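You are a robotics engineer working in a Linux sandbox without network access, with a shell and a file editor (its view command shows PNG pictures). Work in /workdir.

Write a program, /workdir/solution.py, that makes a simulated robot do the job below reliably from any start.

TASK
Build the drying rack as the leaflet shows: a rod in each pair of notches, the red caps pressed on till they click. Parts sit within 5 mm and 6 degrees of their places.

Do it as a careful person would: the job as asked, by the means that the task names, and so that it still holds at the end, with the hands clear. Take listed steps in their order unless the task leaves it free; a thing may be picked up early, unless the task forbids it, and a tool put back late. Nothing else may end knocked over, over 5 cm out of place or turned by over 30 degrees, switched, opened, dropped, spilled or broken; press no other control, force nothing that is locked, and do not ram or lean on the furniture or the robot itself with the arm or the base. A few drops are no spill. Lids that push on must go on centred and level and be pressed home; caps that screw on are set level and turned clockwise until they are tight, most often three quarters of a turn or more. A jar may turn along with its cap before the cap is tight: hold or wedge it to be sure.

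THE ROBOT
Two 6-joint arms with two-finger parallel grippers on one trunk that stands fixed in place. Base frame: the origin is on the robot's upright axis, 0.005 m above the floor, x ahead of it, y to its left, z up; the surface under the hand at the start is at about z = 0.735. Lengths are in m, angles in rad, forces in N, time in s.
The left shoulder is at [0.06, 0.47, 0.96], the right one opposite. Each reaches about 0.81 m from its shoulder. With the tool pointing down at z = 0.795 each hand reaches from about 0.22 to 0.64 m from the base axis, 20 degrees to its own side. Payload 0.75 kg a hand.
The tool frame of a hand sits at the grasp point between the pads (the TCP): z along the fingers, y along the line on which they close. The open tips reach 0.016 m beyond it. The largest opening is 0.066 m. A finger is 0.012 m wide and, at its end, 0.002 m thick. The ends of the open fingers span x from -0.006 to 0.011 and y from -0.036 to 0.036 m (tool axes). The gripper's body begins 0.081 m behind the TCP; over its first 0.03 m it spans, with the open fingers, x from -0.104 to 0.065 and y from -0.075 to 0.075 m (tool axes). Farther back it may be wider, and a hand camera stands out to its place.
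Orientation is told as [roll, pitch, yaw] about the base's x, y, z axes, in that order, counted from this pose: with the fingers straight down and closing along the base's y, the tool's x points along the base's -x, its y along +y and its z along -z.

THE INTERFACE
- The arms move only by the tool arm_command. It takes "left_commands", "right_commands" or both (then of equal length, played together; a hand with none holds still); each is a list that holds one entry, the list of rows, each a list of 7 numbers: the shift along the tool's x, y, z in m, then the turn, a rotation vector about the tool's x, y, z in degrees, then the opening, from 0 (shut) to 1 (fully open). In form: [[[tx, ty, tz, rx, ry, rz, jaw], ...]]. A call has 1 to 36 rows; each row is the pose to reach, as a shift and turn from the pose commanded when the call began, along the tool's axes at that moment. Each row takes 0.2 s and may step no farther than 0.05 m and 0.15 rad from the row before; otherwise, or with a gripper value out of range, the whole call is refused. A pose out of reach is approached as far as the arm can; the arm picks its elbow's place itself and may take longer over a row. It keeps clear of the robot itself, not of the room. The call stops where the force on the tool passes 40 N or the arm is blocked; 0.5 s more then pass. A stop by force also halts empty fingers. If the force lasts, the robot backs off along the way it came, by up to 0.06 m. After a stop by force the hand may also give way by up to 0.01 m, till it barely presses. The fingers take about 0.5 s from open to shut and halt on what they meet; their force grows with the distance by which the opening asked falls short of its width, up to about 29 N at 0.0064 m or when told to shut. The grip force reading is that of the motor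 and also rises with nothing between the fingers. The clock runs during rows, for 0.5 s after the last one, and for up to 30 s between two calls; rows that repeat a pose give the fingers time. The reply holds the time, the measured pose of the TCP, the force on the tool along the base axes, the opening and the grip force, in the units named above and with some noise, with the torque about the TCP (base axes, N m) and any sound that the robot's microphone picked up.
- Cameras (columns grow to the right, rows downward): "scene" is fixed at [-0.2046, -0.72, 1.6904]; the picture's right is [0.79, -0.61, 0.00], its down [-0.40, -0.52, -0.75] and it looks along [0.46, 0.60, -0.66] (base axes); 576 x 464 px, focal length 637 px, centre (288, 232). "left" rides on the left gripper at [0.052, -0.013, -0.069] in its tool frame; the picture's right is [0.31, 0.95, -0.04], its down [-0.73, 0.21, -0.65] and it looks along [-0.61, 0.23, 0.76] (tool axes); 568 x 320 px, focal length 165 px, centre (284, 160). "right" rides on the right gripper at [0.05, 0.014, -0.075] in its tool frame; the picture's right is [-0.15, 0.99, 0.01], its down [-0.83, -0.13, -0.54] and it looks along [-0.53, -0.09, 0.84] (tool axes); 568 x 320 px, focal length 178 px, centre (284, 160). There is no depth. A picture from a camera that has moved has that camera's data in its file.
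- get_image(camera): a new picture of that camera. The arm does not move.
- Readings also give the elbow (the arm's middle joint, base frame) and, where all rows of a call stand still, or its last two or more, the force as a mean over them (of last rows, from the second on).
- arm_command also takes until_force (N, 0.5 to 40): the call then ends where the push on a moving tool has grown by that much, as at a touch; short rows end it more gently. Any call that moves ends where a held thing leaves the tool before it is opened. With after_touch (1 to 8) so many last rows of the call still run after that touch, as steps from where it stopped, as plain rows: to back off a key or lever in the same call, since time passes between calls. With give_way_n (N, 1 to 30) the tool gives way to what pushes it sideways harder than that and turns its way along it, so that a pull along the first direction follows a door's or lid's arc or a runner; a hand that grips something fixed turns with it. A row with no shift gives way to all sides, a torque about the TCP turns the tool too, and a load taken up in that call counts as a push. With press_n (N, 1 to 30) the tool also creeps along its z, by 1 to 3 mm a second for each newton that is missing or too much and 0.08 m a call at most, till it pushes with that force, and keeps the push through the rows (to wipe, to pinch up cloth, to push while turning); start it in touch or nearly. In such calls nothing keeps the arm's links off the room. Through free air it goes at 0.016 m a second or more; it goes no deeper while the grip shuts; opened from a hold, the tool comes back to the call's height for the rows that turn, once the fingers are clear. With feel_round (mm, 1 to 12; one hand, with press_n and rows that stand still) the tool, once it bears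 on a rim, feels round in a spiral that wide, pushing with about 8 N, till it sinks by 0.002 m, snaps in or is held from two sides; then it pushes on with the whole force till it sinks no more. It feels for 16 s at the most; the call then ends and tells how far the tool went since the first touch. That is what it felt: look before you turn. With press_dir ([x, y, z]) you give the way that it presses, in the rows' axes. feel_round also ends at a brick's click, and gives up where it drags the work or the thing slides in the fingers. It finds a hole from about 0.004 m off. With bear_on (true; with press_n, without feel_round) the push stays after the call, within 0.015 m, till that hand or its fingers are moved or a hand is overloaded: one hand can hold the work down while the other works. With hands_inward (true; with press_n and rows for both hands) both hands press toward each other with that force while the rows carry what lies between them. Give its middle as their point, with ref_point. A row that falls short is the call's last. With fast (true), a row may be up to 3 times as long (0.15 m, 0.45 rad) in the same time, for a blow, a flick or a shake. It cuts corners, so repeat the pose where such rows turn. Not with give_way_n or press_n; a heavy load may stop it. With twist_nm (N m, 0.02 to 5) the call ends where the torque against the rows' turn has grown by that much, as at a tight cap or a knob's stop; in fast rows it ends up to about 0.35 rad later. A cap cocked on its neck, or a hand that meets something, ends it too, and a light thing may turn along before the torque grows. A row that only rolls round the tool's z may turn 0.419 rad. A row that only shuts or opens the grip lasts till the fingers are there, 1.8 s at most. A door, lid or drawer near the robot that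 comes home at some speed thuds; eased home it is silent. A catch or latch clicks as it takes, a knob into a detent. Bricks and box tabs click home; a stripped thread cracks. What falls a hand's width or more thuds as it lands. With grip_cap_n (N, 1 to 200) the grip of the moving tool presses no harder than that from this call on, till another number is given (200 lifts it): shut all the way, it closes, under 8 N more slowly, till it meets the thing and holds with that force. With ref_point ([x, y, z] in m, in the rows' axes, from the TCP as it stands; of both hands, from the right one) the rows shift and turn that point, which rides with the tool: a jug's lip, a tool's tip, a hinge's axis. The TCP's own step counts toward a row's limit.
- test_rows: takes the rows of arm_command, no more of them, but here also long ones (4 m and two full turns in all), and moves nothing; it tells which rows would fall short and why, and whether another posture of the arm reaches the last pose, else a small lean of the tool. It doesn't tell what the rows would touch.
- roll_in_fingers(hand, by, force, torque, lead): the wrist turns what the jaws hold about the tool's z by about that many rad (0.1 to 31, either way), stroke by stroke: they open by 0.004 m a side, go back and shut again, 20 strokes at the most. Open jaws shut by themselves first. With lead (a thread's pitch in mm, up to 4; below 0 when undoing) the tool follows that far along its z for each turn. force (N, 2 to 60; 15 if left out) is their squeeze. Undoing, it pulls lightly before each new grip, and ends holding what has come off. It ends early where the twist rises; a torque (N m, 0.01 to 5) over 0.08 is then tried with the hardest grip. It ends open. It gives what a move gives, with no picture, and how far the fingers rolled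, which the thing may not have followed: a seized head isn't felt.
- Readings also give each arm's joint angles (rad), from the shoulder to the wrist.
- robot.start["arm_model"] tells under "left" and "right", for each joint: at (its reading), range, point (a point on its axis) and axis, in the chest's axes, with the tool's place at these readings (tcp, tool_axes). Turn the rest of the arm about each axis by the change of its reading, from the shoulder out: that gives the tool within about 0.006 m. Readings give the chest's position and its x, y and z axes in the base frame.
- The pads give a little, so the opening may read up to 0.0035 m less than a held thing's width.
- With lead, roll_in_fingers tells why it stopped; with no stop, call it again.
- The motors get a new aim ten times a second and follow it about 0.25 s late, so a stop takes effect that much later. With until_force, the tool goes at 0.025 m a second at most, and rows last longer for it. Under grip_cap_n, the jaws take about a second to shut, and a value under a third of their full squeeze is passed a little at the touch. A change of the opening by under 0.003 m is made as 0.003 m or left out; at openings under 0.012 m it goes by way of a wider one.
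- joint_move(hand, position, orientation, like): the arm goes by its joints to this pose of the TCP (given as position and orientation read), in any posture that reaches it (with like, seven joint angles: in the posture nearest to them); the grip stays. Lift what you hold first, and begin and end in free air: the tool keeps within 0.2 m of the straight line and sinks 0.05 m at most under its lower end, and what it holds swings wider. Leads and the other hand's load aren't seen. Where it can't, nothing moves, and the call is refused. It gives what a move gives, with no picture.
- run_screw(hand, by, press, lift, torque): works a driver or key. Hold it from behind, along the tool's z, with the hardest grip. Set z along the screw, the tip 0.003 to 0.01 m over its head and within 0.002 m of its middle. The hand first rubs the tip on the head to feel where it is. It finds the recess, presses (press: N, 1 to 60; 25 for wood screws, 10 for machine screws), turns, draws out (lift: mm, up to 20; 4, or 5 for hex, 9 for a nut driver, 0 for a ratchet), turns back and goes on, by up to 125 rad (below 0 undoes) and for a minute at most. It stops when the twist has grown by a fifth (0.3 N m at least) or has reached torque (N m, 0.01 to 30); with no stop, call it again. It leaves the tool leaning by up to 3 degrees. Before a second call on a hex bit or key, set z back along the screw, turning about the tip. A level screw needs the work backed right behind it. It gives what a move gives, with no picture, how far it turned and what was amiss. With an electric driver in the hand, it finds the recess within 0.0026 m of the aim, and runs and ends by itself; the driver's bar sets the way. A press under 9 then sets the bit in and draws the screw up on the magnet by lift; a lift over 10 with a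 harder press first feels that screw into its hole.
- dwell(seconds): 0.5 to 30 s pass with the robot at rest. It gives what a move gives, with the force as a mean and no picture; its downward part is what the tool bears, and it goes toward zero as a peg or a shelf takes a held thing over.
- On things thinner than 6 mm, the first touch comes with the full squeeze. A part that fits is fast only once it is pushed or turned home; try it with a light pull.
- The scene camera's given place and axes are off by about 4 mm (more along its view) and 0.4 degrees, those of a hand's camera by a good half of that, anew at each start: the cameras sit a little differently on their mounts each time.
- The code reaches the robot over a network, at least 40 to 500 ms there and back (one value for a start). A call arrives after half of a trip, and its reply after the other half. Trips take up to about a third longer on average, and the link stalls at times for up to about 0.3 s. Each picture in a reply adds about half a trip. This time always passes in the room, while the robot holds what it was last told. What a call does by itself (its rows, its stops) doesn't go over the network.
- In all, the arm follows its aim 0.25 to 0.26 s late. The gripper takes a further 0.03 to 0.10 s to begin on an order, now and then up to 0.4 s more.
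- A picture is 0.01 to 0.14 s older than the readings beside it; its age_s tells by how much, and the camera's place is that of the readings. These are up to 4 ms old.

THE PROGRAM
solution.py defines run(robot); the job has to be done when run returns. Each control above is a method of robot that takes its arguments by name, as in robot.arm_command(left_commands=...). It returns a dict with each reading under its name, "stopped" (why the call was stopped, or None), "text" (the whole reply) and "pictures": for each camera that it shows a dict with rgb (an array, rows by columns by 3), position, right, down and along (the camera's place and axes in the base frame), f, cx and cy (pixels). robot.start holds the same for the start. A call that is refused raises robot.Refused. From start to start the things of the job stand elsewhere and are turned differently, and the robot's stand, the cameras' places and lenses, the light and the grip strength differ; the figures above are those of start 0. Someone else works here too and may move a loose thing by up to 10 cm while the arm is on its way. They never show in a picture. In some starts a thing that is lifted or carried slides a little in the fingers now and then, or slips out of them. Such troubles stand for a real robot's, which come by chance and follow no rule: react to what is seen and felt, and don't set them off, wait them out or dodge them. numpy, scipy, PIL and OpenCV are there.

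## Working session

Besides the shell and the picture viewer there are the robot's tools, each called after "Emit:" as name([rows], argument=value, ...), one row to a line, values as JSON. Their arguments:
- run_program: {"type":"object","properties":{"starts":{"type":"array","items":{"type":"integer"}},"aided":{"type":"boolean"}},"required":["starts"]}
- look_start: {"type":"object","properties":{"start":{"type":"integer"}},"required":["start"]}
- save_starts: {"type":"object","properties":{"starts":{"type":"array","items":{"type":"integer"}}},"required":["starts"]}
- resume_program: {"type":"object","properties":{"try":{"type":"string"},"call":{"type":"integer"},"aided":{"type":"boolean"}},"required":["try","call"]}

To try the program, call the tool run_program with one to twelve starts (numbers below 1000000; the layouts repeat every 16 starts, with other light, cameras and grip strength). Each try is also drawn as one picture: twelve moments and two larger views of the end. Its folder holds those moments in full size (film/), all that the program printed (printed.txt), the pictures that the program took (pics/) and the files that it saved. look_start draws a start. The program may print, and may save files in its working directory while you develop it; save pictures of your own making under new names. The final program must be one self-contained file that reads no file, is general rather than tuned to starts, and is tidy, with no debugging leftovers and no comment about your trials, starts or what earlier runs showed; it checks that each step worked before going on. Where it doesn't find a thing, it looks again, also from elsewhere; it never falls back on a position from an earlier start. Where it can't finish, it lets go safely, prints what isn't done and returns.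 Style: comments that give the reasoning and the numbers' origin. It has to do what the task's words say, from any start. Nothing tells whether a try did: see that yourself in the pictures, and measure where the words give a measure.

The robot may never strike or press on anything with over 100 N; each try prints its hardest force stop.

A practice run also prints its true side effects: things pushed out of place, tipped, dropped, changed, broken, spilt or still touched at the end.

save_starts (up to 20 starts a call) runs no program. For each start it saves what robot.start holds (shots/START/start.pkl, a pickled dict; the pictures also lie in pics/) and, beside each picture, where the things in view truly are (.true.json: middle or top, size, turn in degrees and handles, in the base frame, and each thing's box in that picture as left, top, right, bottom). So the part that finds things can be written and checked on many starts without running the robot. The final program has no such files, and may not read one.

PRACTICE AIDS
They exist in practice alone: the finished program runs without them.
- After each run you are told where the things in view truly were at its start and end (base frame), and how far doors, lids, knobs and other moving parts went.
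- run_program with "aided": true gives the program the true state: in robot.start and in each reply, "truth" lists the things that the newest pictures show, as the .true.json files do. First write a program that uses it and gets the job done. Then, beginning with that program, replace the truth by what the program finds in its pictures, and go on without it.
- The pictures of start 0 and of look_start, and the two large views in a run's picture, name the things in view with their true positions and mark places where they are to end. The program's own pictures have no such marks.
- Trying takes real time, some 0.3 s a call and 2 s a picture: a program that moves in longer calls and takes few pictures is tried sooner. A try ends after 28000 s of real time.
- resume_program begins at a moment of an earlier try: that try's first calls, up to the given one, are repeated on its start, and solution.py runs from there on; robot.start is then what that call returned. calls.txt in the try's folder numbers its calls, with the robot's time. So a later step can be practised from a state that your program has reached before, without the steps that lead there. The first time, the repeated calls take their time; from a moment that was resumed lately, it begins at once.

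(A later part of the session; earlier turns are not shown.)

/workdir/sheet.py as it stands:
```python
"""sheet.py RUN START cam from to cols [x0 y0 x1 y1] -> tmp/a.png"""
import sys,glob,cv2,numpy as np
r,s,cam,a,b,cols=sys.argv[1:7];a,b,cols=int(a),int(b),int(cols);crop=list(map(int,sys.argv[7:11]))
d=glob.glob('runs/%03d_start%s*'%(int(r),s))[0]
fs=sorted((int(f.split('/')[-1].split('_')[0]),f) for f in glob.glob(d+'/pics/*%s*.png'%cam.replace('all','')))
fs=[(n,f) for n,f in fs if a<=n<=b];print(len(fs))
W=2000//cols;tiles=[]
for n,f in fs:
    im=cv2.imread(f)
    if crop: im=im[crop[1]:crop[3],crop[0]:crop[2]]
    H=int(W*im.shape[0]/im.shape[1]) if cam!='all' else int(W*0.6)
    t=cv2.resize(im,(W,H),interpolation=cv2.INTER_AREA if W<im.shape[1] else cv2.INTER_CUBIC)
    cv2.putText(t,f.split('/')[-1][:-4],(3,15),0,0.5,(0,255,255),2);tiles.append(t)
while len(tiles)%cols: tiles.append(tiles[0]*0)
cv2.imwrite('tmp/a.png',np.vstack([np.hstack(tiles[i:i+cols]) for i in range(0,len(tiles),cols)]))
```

View /workdir/tmp/b.png

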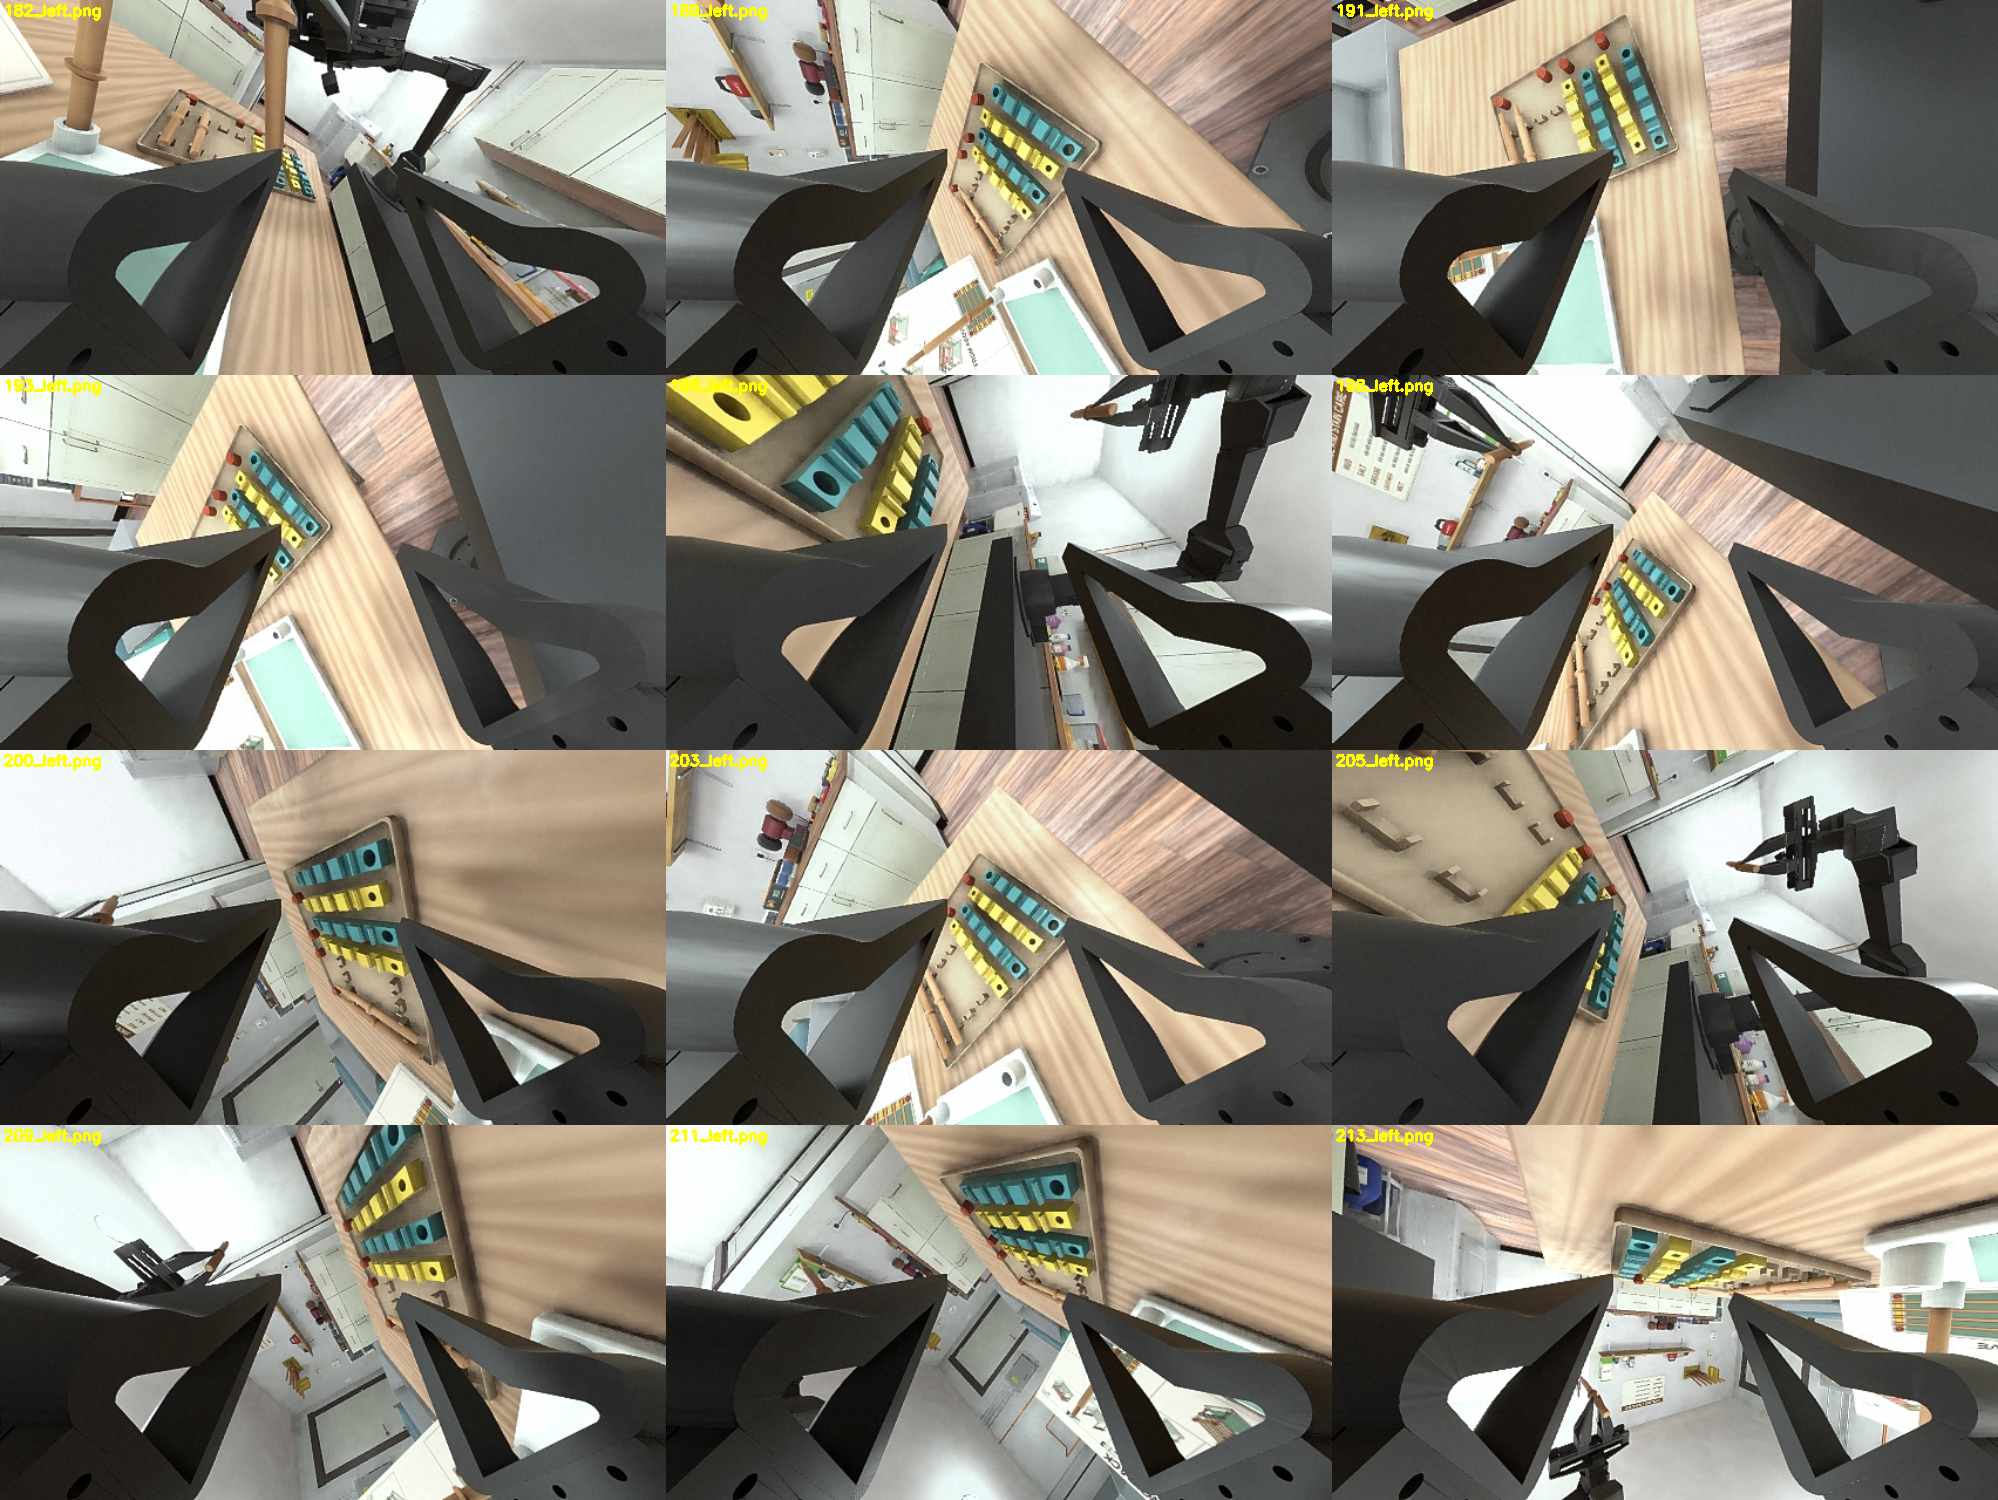

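View /workdir/tmp/a.png

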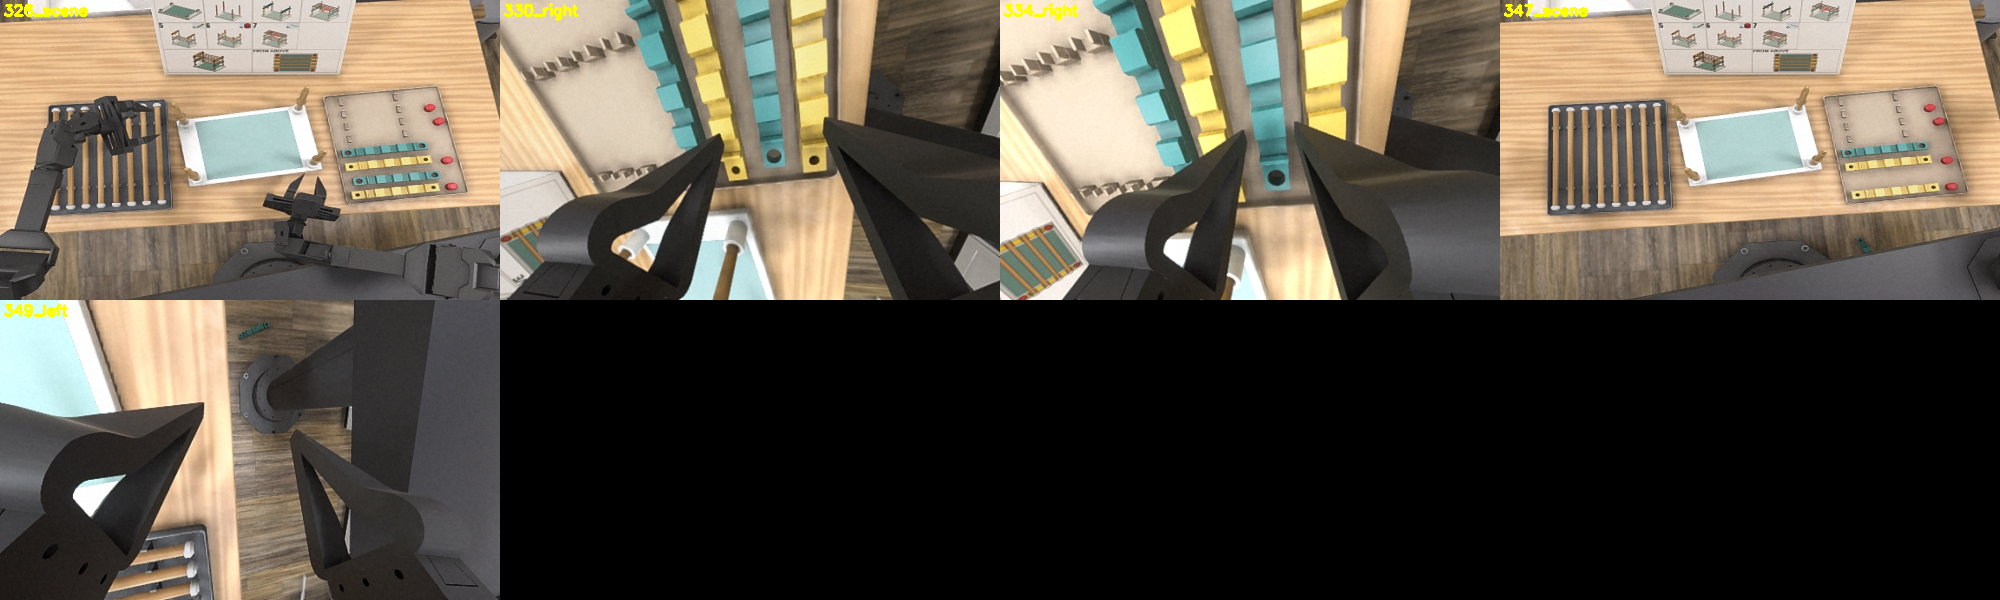

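```bash
cd /workdir && cat src/g_*.py
```

```text
# ---------------------------------------------------------------- looking

class Eyes:
    """Takes the pictures, and brings the cameras to where they see well."""

    TRUSTED = 0.45  # a fit with less support is taken to have missed

    def __init__(self, robot, belief, arms):
        self.robot, self.belief, self.arms = robot, belief, arms
        self.last = {camera: View(camera, robot.get_image(camera=camera)["pictures"][camera])
                     for camera in (*HANDS, "scene")}
        belief.mount["scene"] = self.last["scene"].given
        for hand in HANDS:
            belief.mount[hand] = inv(arms.read_pose(hand)) @ self.last[hand].given
            belief.limbs[hand] = limbs(belief.mount[hand][:3, 3])

    def snap(self, camera):
        self.last[camera].maps.clear()  # they are large, and can be drawn anew
        view = self.last[camera] = View(camera, self.robot.get_image(camera=camera)["pictures"][camera])
        self.recall(view)
        return view

    def recall(self, view):
        """A hand camera's place tells where its arm read to be."""
        if view.camera in HANDS:
            self.belief.read(view.camera, inverse(view.camera, view.given @ inv(self.belief.mount[view.camera])))

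    def study(self, view, things):
        """Fits the things one by one, so that each narrows the search for the next. Gives those in sight."""
        belief, fits = self.belief, {}
        for thing in things:
            fit = Fitter(belief, view, thing).run()
            if not fit or fit.length < 20:
                continue
            if fit.support < 0.6 and fit.share > 0.35:
                P = belief.P.copy()
                belief.unsettle(thing, 3)
                moved = Fitter(belief, view, thing).run()
                if moved and moved.share > 0.35 and moved.support > max(0.58, fit.support + 0.15):
                    fit = moved
                else:
                    belief.P = P
            fits[thing] = fit
            if fit.support > self.TRUSTED:
                belief.learn(*fit.update)
        return fits

    def look(self, camera, things):
        """The support that a new picture gives to each of the things that should be in it."""
        if not any(Fitter(self.belief, self.last[camera], thing).choose_visible() for thing in things):
            return {}
        return {thing: fit.support for thing, fit in self.study(self.snap(camera), things).items()}

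    def vantage(self, hand, points, things, near=0.14, bonus=None):
        """Takes the free hand to where its camera sees most of the points. False if there is no such place."""
        belief, n = self.belief, 6000
        mount = belief.mount[hand]
        sight = unit(np.c_[DICE.normal(size=(n, 2)), -0.25 - abs(DICE.normal(size=n))])
        distance = near + 0.3 * DICE.random(n) ** 2
        eyes = points.mean(0) - sight * distance[:, None]
        # In the tool's axes the clear part of the picture lies ahead of and between the fingertips.
        clear = np.c_[DICE.uniform(-0.6, -0.05, n), DICE.uniform(-0.3, 0.3, n), np.ones(n)]
        R = axes_along(sight, DICE.normal(size=(n, 3))) @ axes_along(clear, EX).swapaxes(1, 2)
        tools = pose(eyes - R @ mount[:3, 3], R)
        q = inverse(hand, tools)
        keep = in_range(q) & in_workspace(tools) & (tools[:, 2, 3] > belief.table + 0.07)
        tools, q, eyes, sight, distance = (a[keep] for a in (tools, q, eyes, sight, distance))
        local = apply(inv(tools), points)
        fingers = np.array([placed(limb.solid, limb.frame([pose()] * 3, Arms.FULL_OPENING), 1, 2 * MM)
                            for limb in belief.limbs[hand] if limb.finger])
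        framed = (self.last[hand].shows(apply(inv(mount), local), 14)
                  & ~hidden(fingers, mount[:3, 3], local.reshape(-1, 3)).reshape(local.shape[:2]))
        ease = -1.5 * distance - 0.04 * abs(q - belief.posture(hand)).max(1) - 0.05 * strain(q)
        ease += bonus(q, sight) if bonus else 0
        room, rated = Room(belief, hand), []
        plate = belief.solids(thing for thing in belief.known() if thing is belief.base)[:1]
        order = np.argsort(-framed.mean(1) - ease)[:500]
        for i in order[room.gaps(q[order], Arms.FULL_OPENING) > 0.03][:30]:
            # Wooden parts show best against the base or, seen from the side, against the room.
            plain = hidden(plate, eyes[i], 8 * points - 7 * eyes[i]) | (unit(points - eyes[i])[:, 2] > -0.4)
            shown = framed[i] & ~hidden(belief.screens(hand, things, q[i]), eyes[i], points)
            share = np.mean(shown * (0.8 + 0.2 * plain))
            rated += [(share + ease[i], i)] if share > 0.2 else []
        for _, i in sorted(rated, reverse=True)[:3]:
            try:
                self.arms.travel(hand, tools[i])
                self.arms.grip(hand, Arms.FULL_OPENING)
                return True
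            except Setback:
                continue
        return False

    def stand_aside(self, hand):
        """Takes an arm back, out of the other one's way and out of the scene camera's view of the table."""
        belief = self.belief
        table = np.mgrid[0.22:0.72:12j, -0.58:0.58:24j, 0.76:0.76:1j].reshape(3, -1).T
        q = np.array([(pan, lift, bend, 0, np.pi - lift - bend, belief.posture(hand)[5].clip(-2.5, 2.5))
                      for pan in np.linspace(-1.5, 1.5, 13)
                      for lift, bend in ((-0.9, 2.5), (-0.4, 2.05), (0, 1.7), (0.5, 1.1))])
        tools = shifted(forward(hand, q)[2], belief[hand, "stand"])
        cost = [hidden(np.concatenate(belief.arm_solids(hand, 3 * MM, posture)), belief.mount["scene"][:3, 3],
                       table).mean() for posture in q] + 0.006 * norm(q - belief.posture(hand))
        cost += (Room(belief, hand).gaps(q) < 0.035) | (abs(abs(tools[:, 1, 3]) - 0.58) > 0.24)
        if norm(q[cost.argmin()] - belief.posture(hand)) > 0.1:
            self.arms.travel(hand, tools[cost.argmin()])

    def overview(self):
        for hand in sorted(HANDS, key=lambda hand: len(self.belief.on(hand)) + 1.5 * DICE.random()):
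            self.stand_aside(hand)
        return self.snap("scene")

    def free_hands(self, point):
        """The hands that hold nothing, the nearer one to a point first."""
        free = [hand for hand in HANDS if not self.belief.on(hand)]
        return sorted(free, key=lambda hand: norm(point - SHOULDER[hand]))

    def close_view(self, points, things=(), slant=0.0, near=0.15):
        """A picture of some points from about above, by the nearer free hand. None if neither gets there."""
        wish = unit(slant * np.r_[unit(DICE.normal(size=2)), 0] - EZ)
        for hand in self.free_hands(points.mean(0)):
            self.stand_aside(OTHER[hand])
            if self.vantage(hand, points, things, near, lambda q, sight: 0.7 * sight @ wish):
                return self.snap(hand)
        return None

    def confirm(self, thing, least):
        """Whether one of three close pictures gives a thing that much support. In the rack it may be hidden in all."""
        self.belief.unsettle(thing)
        covered = built_in = thing.parent is self.belief.base
        for _ in range(3):
            view = self.close_view(self.belief.landmarks(thing), [thing], 0.8)
            fit = view and self.study(view, dict.fromkeys([self.belief.base, thing])).get(thing)
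            if fit and fit.support > least and (built_in or fit.weakest > 0.25):
                return True
            covered &= not fit
        return covered

    def inspect(self, cap):
        """Looks closely at a loose cap. How it lies hardly shows from afar, and it may stand hard by the tray's rim."""
        belief = self.belief
        view = self.close_view(belief.middle(cap) + np.c_[0.025 * circle(12), np.zeros(12)], [cap], 0.25, 0.1)
        belief.unsettle(cap)
        fit = view and self.study(view, [cap]).get(cap)
        if not fit:
            return
        T, place = belief.where(cap), pose(np.r_[belief.middle(cap)[:2], belief.table + 0.02])
        if fit.support < 0.75:
            cap.parent = None
            better = [rival for rival in sightings(belief, view, cap, [place]) if rival.support > fit.support + 0.07]
            fit = max([fit, *better], key=lambda fit: fit.support)
            belief.put(cap, "table", fit.pose if better else T, spread(1.5, 2))
        if fit.support < 0.55:
            raise Setback("the cap isn't where it was seen", cap)
        cap.rims = rims_beside(belief, view, cap)

    def seek(self, kinds, patience):
        """Finds missing parts by following the best hint that any picture gave, until so many in a row led nowhere.

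        The scene camera only gives hints: from there a post is seven pixels wide. Where there are no good ones,
        the table is gone over patch by patch.
        """
        belief, view, in_vain = self.belief, self.last["scene"], -1
        patch = np.c_[0.09 * circle(8), np.zeros(8)] + np.r_[DICE.uniform(-0.05, 0.05, 2), belief.table + 0.03]
        hints = [(0.85, kind, patch + (x, y, 0))
                 for y in (0.1, -0.1, -0.3, -0.5, 0.3, 0.5) for x in (0.33, 0.55) for kind in kinds]
        visited = np.zeros((0, 3))

        def promise(hint):
            worth, kind, points = hint
            core = np.r_[points.mean(0), 0.003][None]
            taken = len(points) > len(patch) and any(apart(core, belief.balls(other)) < 0 for other in belief.known())
            return worth - 0.3 * np.sum(norm(visited - core[:, :3]) < 0.03) - 9 * (taken or not belief.missing(kind))

        while True:
            known = len(belief.known())
            for kind in kinds if view else ():
                fits = find(belief, view, kind, 1.2 if "rail" in kind else 1.1)
                hints += [(merit(fit), kind, belief.landmarks(Thing(kind), fit.pose)) for fit in fits]
            in_vain = in_vain + 1 if known == len(belief.known()) else 0
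            if in_vain == patience or not any(belief.missing(kind) for kind in kinds):
                return
            points = max(hints, key=promise)[2]
            visited = np.r_[visited, [points.mean(0)]]
            view = self.close_view(points, slant=0.3)
            if view:
                self.study(view, [thing for thing in belief.known() if norm(belief.middle(thing) - visited[-1]) < 0.25])

    def find_base(self):
        belief = self.belief
        belief.base.parent = None
        find(belief, self.overview(), "base", 1)
        for y in (0, 0.25, -0.25):
            if not belief.base.parent and (view := self.close_view(np.c_[0.15 * circle(8) + (0.48, y), [0.9] * 8])):
                find(belief, view, "base", 1)
        if not belief.base.parent:
            raise Setback("the base isn't to be seen")
        if not len(belief.leaflet):
            # The leaflet stands behind the base, roughly square to it, and leans back; this slab is in front of it.
            B = belief.where(belief.base)
            facing = pose(B[:3, 3], rot(0.6 * wrap(heading(B[:3, 1]), np.pi) * EZ))
            slab = box((0, -0.22, 0.06), (0.1, 0.22, 0.4))
            belief.leaflet = placed(slab[None], facing @ pose(0.17 * EX, rot(35 * DEG * EY)))

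    def calibrate(self):
        """Each camera looks at the base out of very different postures, which tells the arm's errors apart."""
        belief, base = self.belief, self.belief.base
        belief.x, belief.P = np.zeros(len(belief.x)), np.diag(belief.prior ** 2)
        self.find_base()
        views = [self.last["scene"]]
        points = apply(belief.where(base), base.shape.edges[::40, :3])
        for hand in HANDS:
            postures = [belief.posture(hand)]

            def novelty(q, _):
                return 0.4 * norm((q[:, None] - postures) * (1, 1, 1, 1, 1.5, 0.6)).min(1).clip(0, 1.5)

            for _ in range(6):
                if self.vantage(hand, points, [base], 0.2, novelty):
                    postures.append(belief.posture(hand))
                    views.append(self.snap(hand))
                    self.study(views[-1], [base])
            self.stand_aside(hand)
        views.append(self.snap("scene"))
        first, last = (Fitter(belief, view, base).run() for view in (views[0], views[-1]))
        if first and last and abs(first.support - last.support) > 0.15:
            raise Setback("the base was moved meanwhile")
        # The first fits were reckoned about poses that were degrees off, so all are gone through once more.
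        now, agreed = dict(belief.reading), []
        belief.P = np.diag(belief.prior ** 2)
        belief.unsettle(base, 4)
        for view in views:
            self.recall(view)
            agreed += [view.camera for fit in self.study(view, [base]).values() if fit.support > self.TRUSTED]
        for hand in HANDS:
            belief.read(hand, now[hand])
        if min(agreed.count(hand) for hand in HANDS) < 4:
            raise Setback("the pictures of the base don't agree")
```

```bash
cd /workdir && cat src/f_*.py
```

```text
# ---------------------------------------------------------------- moving

class Setback(Exception):
    """A step didn't work out. The job takes stock and tries again."""


class Room:
    """What one arm has to keep clear of, as things stand."""

    FAR = 0.04  # gaps wider than this aren't told apart

    def __init__(self, belief, hand, but=(), other_arm=True):
        self.belief, self.hand = belief, hand
        self.load = [belief.balls(thing, thing.local) for thing in belief.on(hand) if thing not in but]
        balls = [belief.balls(thing) for thing in belief.known() if thing.parent != hand and thing not in but]
        if other_arm:
            balls += [belief.arm_balls(OTHER[hand], q) for q in (None, *belief.bound_for[OTHER[hand]])]
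        self.balls = np.concatenate([np.zeros((0, 4)), *balls])
        self.solids = TRUNK
        if belief.base.parent:
            self.solids = np.concatenate([TRUNK, belief.solids([belief.base])[:1], belief.leaflet])

    def gaps(self, q, opening=None):
        """The least gap to anything, for each of some postures."""
        if len(q) > 300:  # in batches, to spare the memory
            return np.concatenate([self.gaps(half, opening) for half in np.array_split(q, 2)])
        links = [shifted(T, self.belief[self.hand, "stand"]) for T in forward(self.hand, np.atleast_2d(q))]
        opening = self.belief.opening[self.hand] if opening is None else opening
        upper_arm, from_shoulder = self.belief.limbs[self.hand][0].solid[None], inv(links[0])

        def to_own_arm(points):
            return np.minimum(outside(FOOT, points - SHOULDER[self.hand]),
                              outside(upper_arm, apply(from_shoulder, points)))

        # Over the shoulder's upright axis a pose no longer tells which way the arm faces. So the wrist stays
        # in front of that axis, as if a wall stood there, 30 mm out.
        wrist = apply(links[2], [-WRIST * EZ])[:, 0] - links[0][:, :3, 3]
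        gaps = np.minimum(np.cross(wrist, links[0][:, :3, 1])[:, 2] - 0.03, self.FAR)
        for limb in self.belief.limbs[self.hand]:
            T = limb.frame(links, opening)
            margin = 0 if limb.finger else 0.004 if limb.link == 2 else 0.012
            i, j = np.nonzero(norm(apply(T, [limb.middle]) - self.balls[:, :3]) < limb.radius + self.FAR)
            local = np.einsum("ni,nij->nj", self.balls[j, :3] - T[i, :3, 3], T[i, :3, :3])
            np.minimum.at(gaps, i, outside(limb.solid[None], local) - self.balls[j, 3] - margin)
            skin = apply(T, limb.skin)
            floor = self.belief.table + (0 if limb.finger else TRAY_RIM)  # only fingers go below the trays' rims
            gaps = np.minimum(gaps, np.minimum(outside(self.solids, skin), skin[..., 2] - floor).min(1) - margin)
            if limb.link == 2:
                gaps = np.minimum(gaps, to_own_arm(skin).min(1) - margin)
        for balls in self.load:
            centres = apply(links[2], balls[:, :3])
            free = np.min([outside(self.solids, centres), centres[..., 2] - self.belief.table, to_own_arm(centres)], 0)
            if len(self.balls):
                distance, nearest = cKDTree(self.balls[:, :3]).query(centres)
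                free = np.minimum(free, distance - self.balls[nearest, 3])
            gaps = np.minimum(gaps, (free - balls[:, 3]).min(1))
        return gaps

    def route(self, start, goal):
        """Postures to go through, straight in the joints, 25 mm clear of all but what is near at either end."""
        hand, ends = self.hand, np.array([start, goal])
        end_gaps, end_tools = self.gaps(ends), forward(hand, ends)[2]

        def clear(q):
            away = norm(forward(hand, q)[2][:, None, :3, 3] - end_tools[:, :3, 3])
            return self.gaps(q) > np.minimum((end_gaps - 0.3 * abs(end_gaps) - 0.002 + 0.1 * away).min(1), margin)

        def free(a, b):
            length = sweep(hand, a, b)
            return all(clear(np.linspace(a, b, int(length / spacing) + 3)).all() for spacing in (0.08, 0.012))

        # A tree of chance moves, mostly up and back along the fingers, grows from each end until the two meet.
        trees = [[start]], [[goal]]
        for turn, margin in enumerate(np.linspace(0.025, 0.01, 300)):
            tree, other = trees[turn % 2], trees[1 - turn % 2]
            near = min(other, key=lambda way: norm(way[-1] - tree[-1][-1]) * DICE.uniform(1, 1.5))
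            if free(tree[-1][-1], near[-1]):
                way, short = (tree[-1] + near[::-1])[::-1 if turn % 2 else 1], [0]
                while short[-1] < len(way) - 1:
                    short.append(next(i for i in range(len(way) - 1, 0, -1)
                                      if i == short[-1] + 1 or free(way[short[-1]], way[i])))
                return [way[i] for i in short]
            way = tree[DICE.integers(len(tree))]
            T = forward(hand, way[-1])[2]
            size, up, back = DICE.random((3, 24, 1))
            q = inverse(hand, shifted(T, 0.2 * size * (up * EZ - back * T[:3, 2] + 0.4 * DICE.normal(size=(24, 3)))))
            q += size * DICE.random((24, 1)) ** 2 * (near[-1] - q + 0.5 * DICE.normal(size=(24, 6)))
            q = q[in_range(q, 0.3) & in_workspace(forward(hand, q)[2]) & clear(q)]
            tree += itertools.islice((way + [via] for via in q[:4] if free(way[-1], via)), 1)
        raise Setback("no free way for the %s arm" % hand)


def in_workspace(tools):
    """Over the table and the robot's own plate: what stands elsewhere in the room isn't known."""
    return (abs(tools[..., 1, 3]) < 0.75) & (tools[..., 0, 3] > 0.1)


def sweep(hand, a, b):
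    """About how far the gripper, or the end of a part in it, travels between two postures."""
    tools = forward(hand, np.linspace(a, b, 5))[2]
    return norm(np.diff(apply(tools, [0.12 * EX, -0.12 * EX, -WRIST * EZ]), axis=0)).max(1).sum()


class Arms:
    """Sends the commands, and makes up for the joints' sag and friction from the readings."""

    FULL_OPENING = 0.066
    # For each joint, from commanded against read angles: how far it droops for a metre of lever, how far it
    # trails its command, by how much it wobbles while the arm moves, and its N m for each rad that it gives.
    DROOP = np.array([0, 2.0, 1.3, 3.0, 1.4, 0]) * DEG
    FRICTION = np.array([0.08, 0.8, 0.35, 0.18, 0.15, 0.1]) * DEG
    WOBBLE = np.array([0.06, 0.1, 0.15, 0.17, 0.17, 0.17]) * DEG
    STIFFNESS = np.array([1000, 250, 250, 70, 120, 10])

    def __init__(self, robot, belief):
        self.robot, self.belief = robot, belief
        self.take_in(robot.start)
        self.aim = {hand: self.read_pose(hand) for hand in HANDS}
        self.jaws = dict(belief.opening)
        self.trim = {hand: np.zeros((2, 6)) for hand in HANDS}  # learnt on the spot: more droop, more friction
        self.astray = set(HANDS)  # hands whose commanded pose isn't known exactly
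        self.clicks = 0

    def read_pose(self, hand):
        R = Rotation.from_euler("xyz", self.reply[hand + "_orientation"]).as_matrix()
        return pose(self.reply[hand + "_position"], R @ np.diag([-1.0, 1, -1]))

    def take_in(self, reply):
        self.reply = reply
        for hand in HANDS:
            self.belief.read(hand, inverse(hand, self.read_pose(hand)))
            self.belief.opening[hand] = reply[hand + "_opening"]

    def send(self, hand, poses, **options):
        """One call. Raises a Setback if it ended early."""
        steps = inv(self.aim[hand]) @ poses
        jaw = min(1, self.jaws[hand] / self.FULL_OPENING)
        rows = np.c_[steps[:, :3, 3], rotvec(steps[:, :3, :3]) / DEG, np.full(len(steps), jaw)].round(6)
        self.take_in(self.robot.arm_command(**{hand + "_commands": [rows.tolist()]}, **options))
        self.aim[hand] = poses[-1]
        self.clicks += any(sound in self.reply["text"].partition("heard")[2] for sound in ("click", "snap"))
        if self.reply["stopped"] or "out of reach" in self.reply["text"]:
            self.aim[hand] = self.read_pose(hand)
            self.astray.add(hand)
            raise Setback("the %s arm stopped: %s" % (hand, self.reply["stopped"] or "out of reach"))

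    def anchor(self, hand):
        """Rows count from the commanded pose, which isn't told. A joint move to where the hand is makes it known."""
        position, orientation = (list(self.reply[hand + key]) for key in ("_position", "_orientation"))
        aim = self.read_pose(hand)
        try:
            self.take_in(self.robot.joint_move(hand=hand, position=position, orientation=orientation,
                                               like=list(self.reply[hand + "_joint angles"])))
        except self.robot.Refused:
            return
        self.aim[hand] = aim
        self.astray.discard(hand)

    def play(self, hand, legs, speed=1.0):
        """Runs through legs of commanded postures, easing in and out of each, within the rows' limits."""
        poses = []
        for q in legs:
            tools = forward(hand, q)[2]
            turn = norm(rotvec(tools[1:, :3, :3] @ tools[:-1, :3, :3].swapaxes(1, 2)))
            rows = np.max([norm(np.diff(tools[:, :3, 3], axis=0)) / 0.046, turn / 0.14,
                           abs(np.diff(q, axis=0)).max(1) / 0.2], axis=0) / speed
            clock = np.r_[0, np.cumsum(rows + 1e-9)]
            n = int(clock[-1] + min(clock[-1], 1) + 1)
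            shares = np.where(np.arange(n) % max(n - 1, 1), 1, 0.5)
            ticks = np.cumsum(shares) / shares.sum() * clock[-1]
            poses += list(forward(hand, np.stack([np.interp(ticks, clock, joint) for joint in q.T], -1))[2])
        while poses:
            # A rotation vector is ambiguous from half a turn on.
            turn = norm(rotvec((inv(self.aim[hand]) @ poses[:36])[:, :3, :3]))
            n = np.argmax(np.r_[turn, 4] > 2.95)
            self.send(hand, np.array(poses[:n]))
            poses = poses[n:]

    def way(self, change):
        """Which way each joint has to be urged. One that is within its wobble of the goal is left to stick."""
        return np.sign(change) * np.minimum(1, (change / self.WOBBLE) ** 2)

    def command(self, hand, q, way, push=0.0):
        """The angles to ask for, so that the joints come to q and the tool bears straight down with push N."""
        droop, friction = self.trim[hand]
        lead = (self.DROOP - push / self.STIFFNESS) * jacobian(hand, q)[2] + droop + (self.FRICTION + friction) * way
        return (q + lead).clip(JOINT_LOW, JOINT_HIGH)

    def travel(self, hand, T):
        """Goes through free air to a tool pose, to within a few mm."""
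        belief = self.belief
        goal = belief.reading_for(hand, T)
        route = Room(belief, hand).route(belief.posture(hand), goal + belief.sag(hand, goal))
        if hand in self.astray:
            self.anchor(hand)
        self.trim[hand] *= 0.4
        commands = [inverse(hand, self.aim[hand])]
        commands += [self.command(hand, b - belief.sag(hand, b), self.way(b - a)) for a, b in zip(route, route[1:])]
        self.play(hand, [np.linspace(a, b, 60) for a, b in zip(commands, commands[1:])], 0.8 if belief.on(hand) else 1)

    def step(self, hand, T, push=None):
        """A short, straight move. In free air, that is with no push given, it learns from how it lands."""
        belief, here = self.belief, self.belief.where(hand)
        whole = gap(here, T)
        n = int(max(norm(whole[:3]) / 0.015, norm(whole[3:]) / 0.06)) + 1
        q = np.array([belief.reading[hand]] + [belief.reading_for(hand, advanced(here, whole * (i + 1) / n))
                                               for i in range(n)])
        ways = self.way(np.diff(q, axis=0) * n)
        # A longer move first takes up the friction, or the joints would set off one after the other.
        rows = [(q[0], 0.8 * ways[0])] * (n > 1) + list(zip(q[1:], ways))
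        poses = [self.aim[hand]]
        for angles, way in rows:
            stride = gap(poses[-1], forward(hand, self.command(hand, angles, way, push or 0))[2])
            parts = int(max(norm(stride[:3]) / 0.03, norm(stride[3:]) / 0.1)) + 1
            poses += [advanced(poses[-1], stride * (i + 1) / parts) for i in range(parts)]
        self.send(hand, np.array(poses[1:37]))
        if push is None:
            # Left to itself the arm lands within 4 mm, and its friction reads as less than 9 N against that way.
            short = T[:3, 3] - belief.where(hand)[:3, 3]
            if norm(short) > 4 * MM and unit(short) @ self.reply[hand + "_wrist_force"] < -9:
                raise Setback("something is in the way of the %s hand" % hand)
            miss = (q[-1] - belief.reading[hand]).clip(-DEG, DEG)
            lesson = 0.85 * miss - 0.5 * miss.clip(-2 * self.WOBBLE, 2 * self.WOBBLE)
            self.trim[hand] = (self.trim[hand] + [0.75 * lesson, 0.25 * lesson * ways[-1]]).clip(-1.5 * DEG, 1.5 * DEG)

    def off(self, hand, T, points=((0, 0, 0),)):
        """How far some points of the tool's frame are from where the pose T has them. Height counts less."""
        return norm((apply(T, points) - apply(self.belief.where(hand), points)) * (1, 1, 0.35)).max()

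    def settle(self, hand, T, within, points=((0, 0, 0),), tries=6):
        for _ in range(tries):
            if self.off(hand, T, points) > within:
                self.step(hand, T)

    def ease(self, hand):
        """Asks for no more than the pose that the arm has, so that it doesn't spring when it comes free."""
        self.step(hand, self.belief.where(hand), 0)

    def grip(self, hand, opening):
        if opening != self.jaws[hand]:
            self.jaws[hand] = opening
            self.send(hand, self.aim[hand][None])
```

```bash
cd /workdir && python sheet.py 32 203 scene 0 190 4 140 100 380 340
```

```text
9
```

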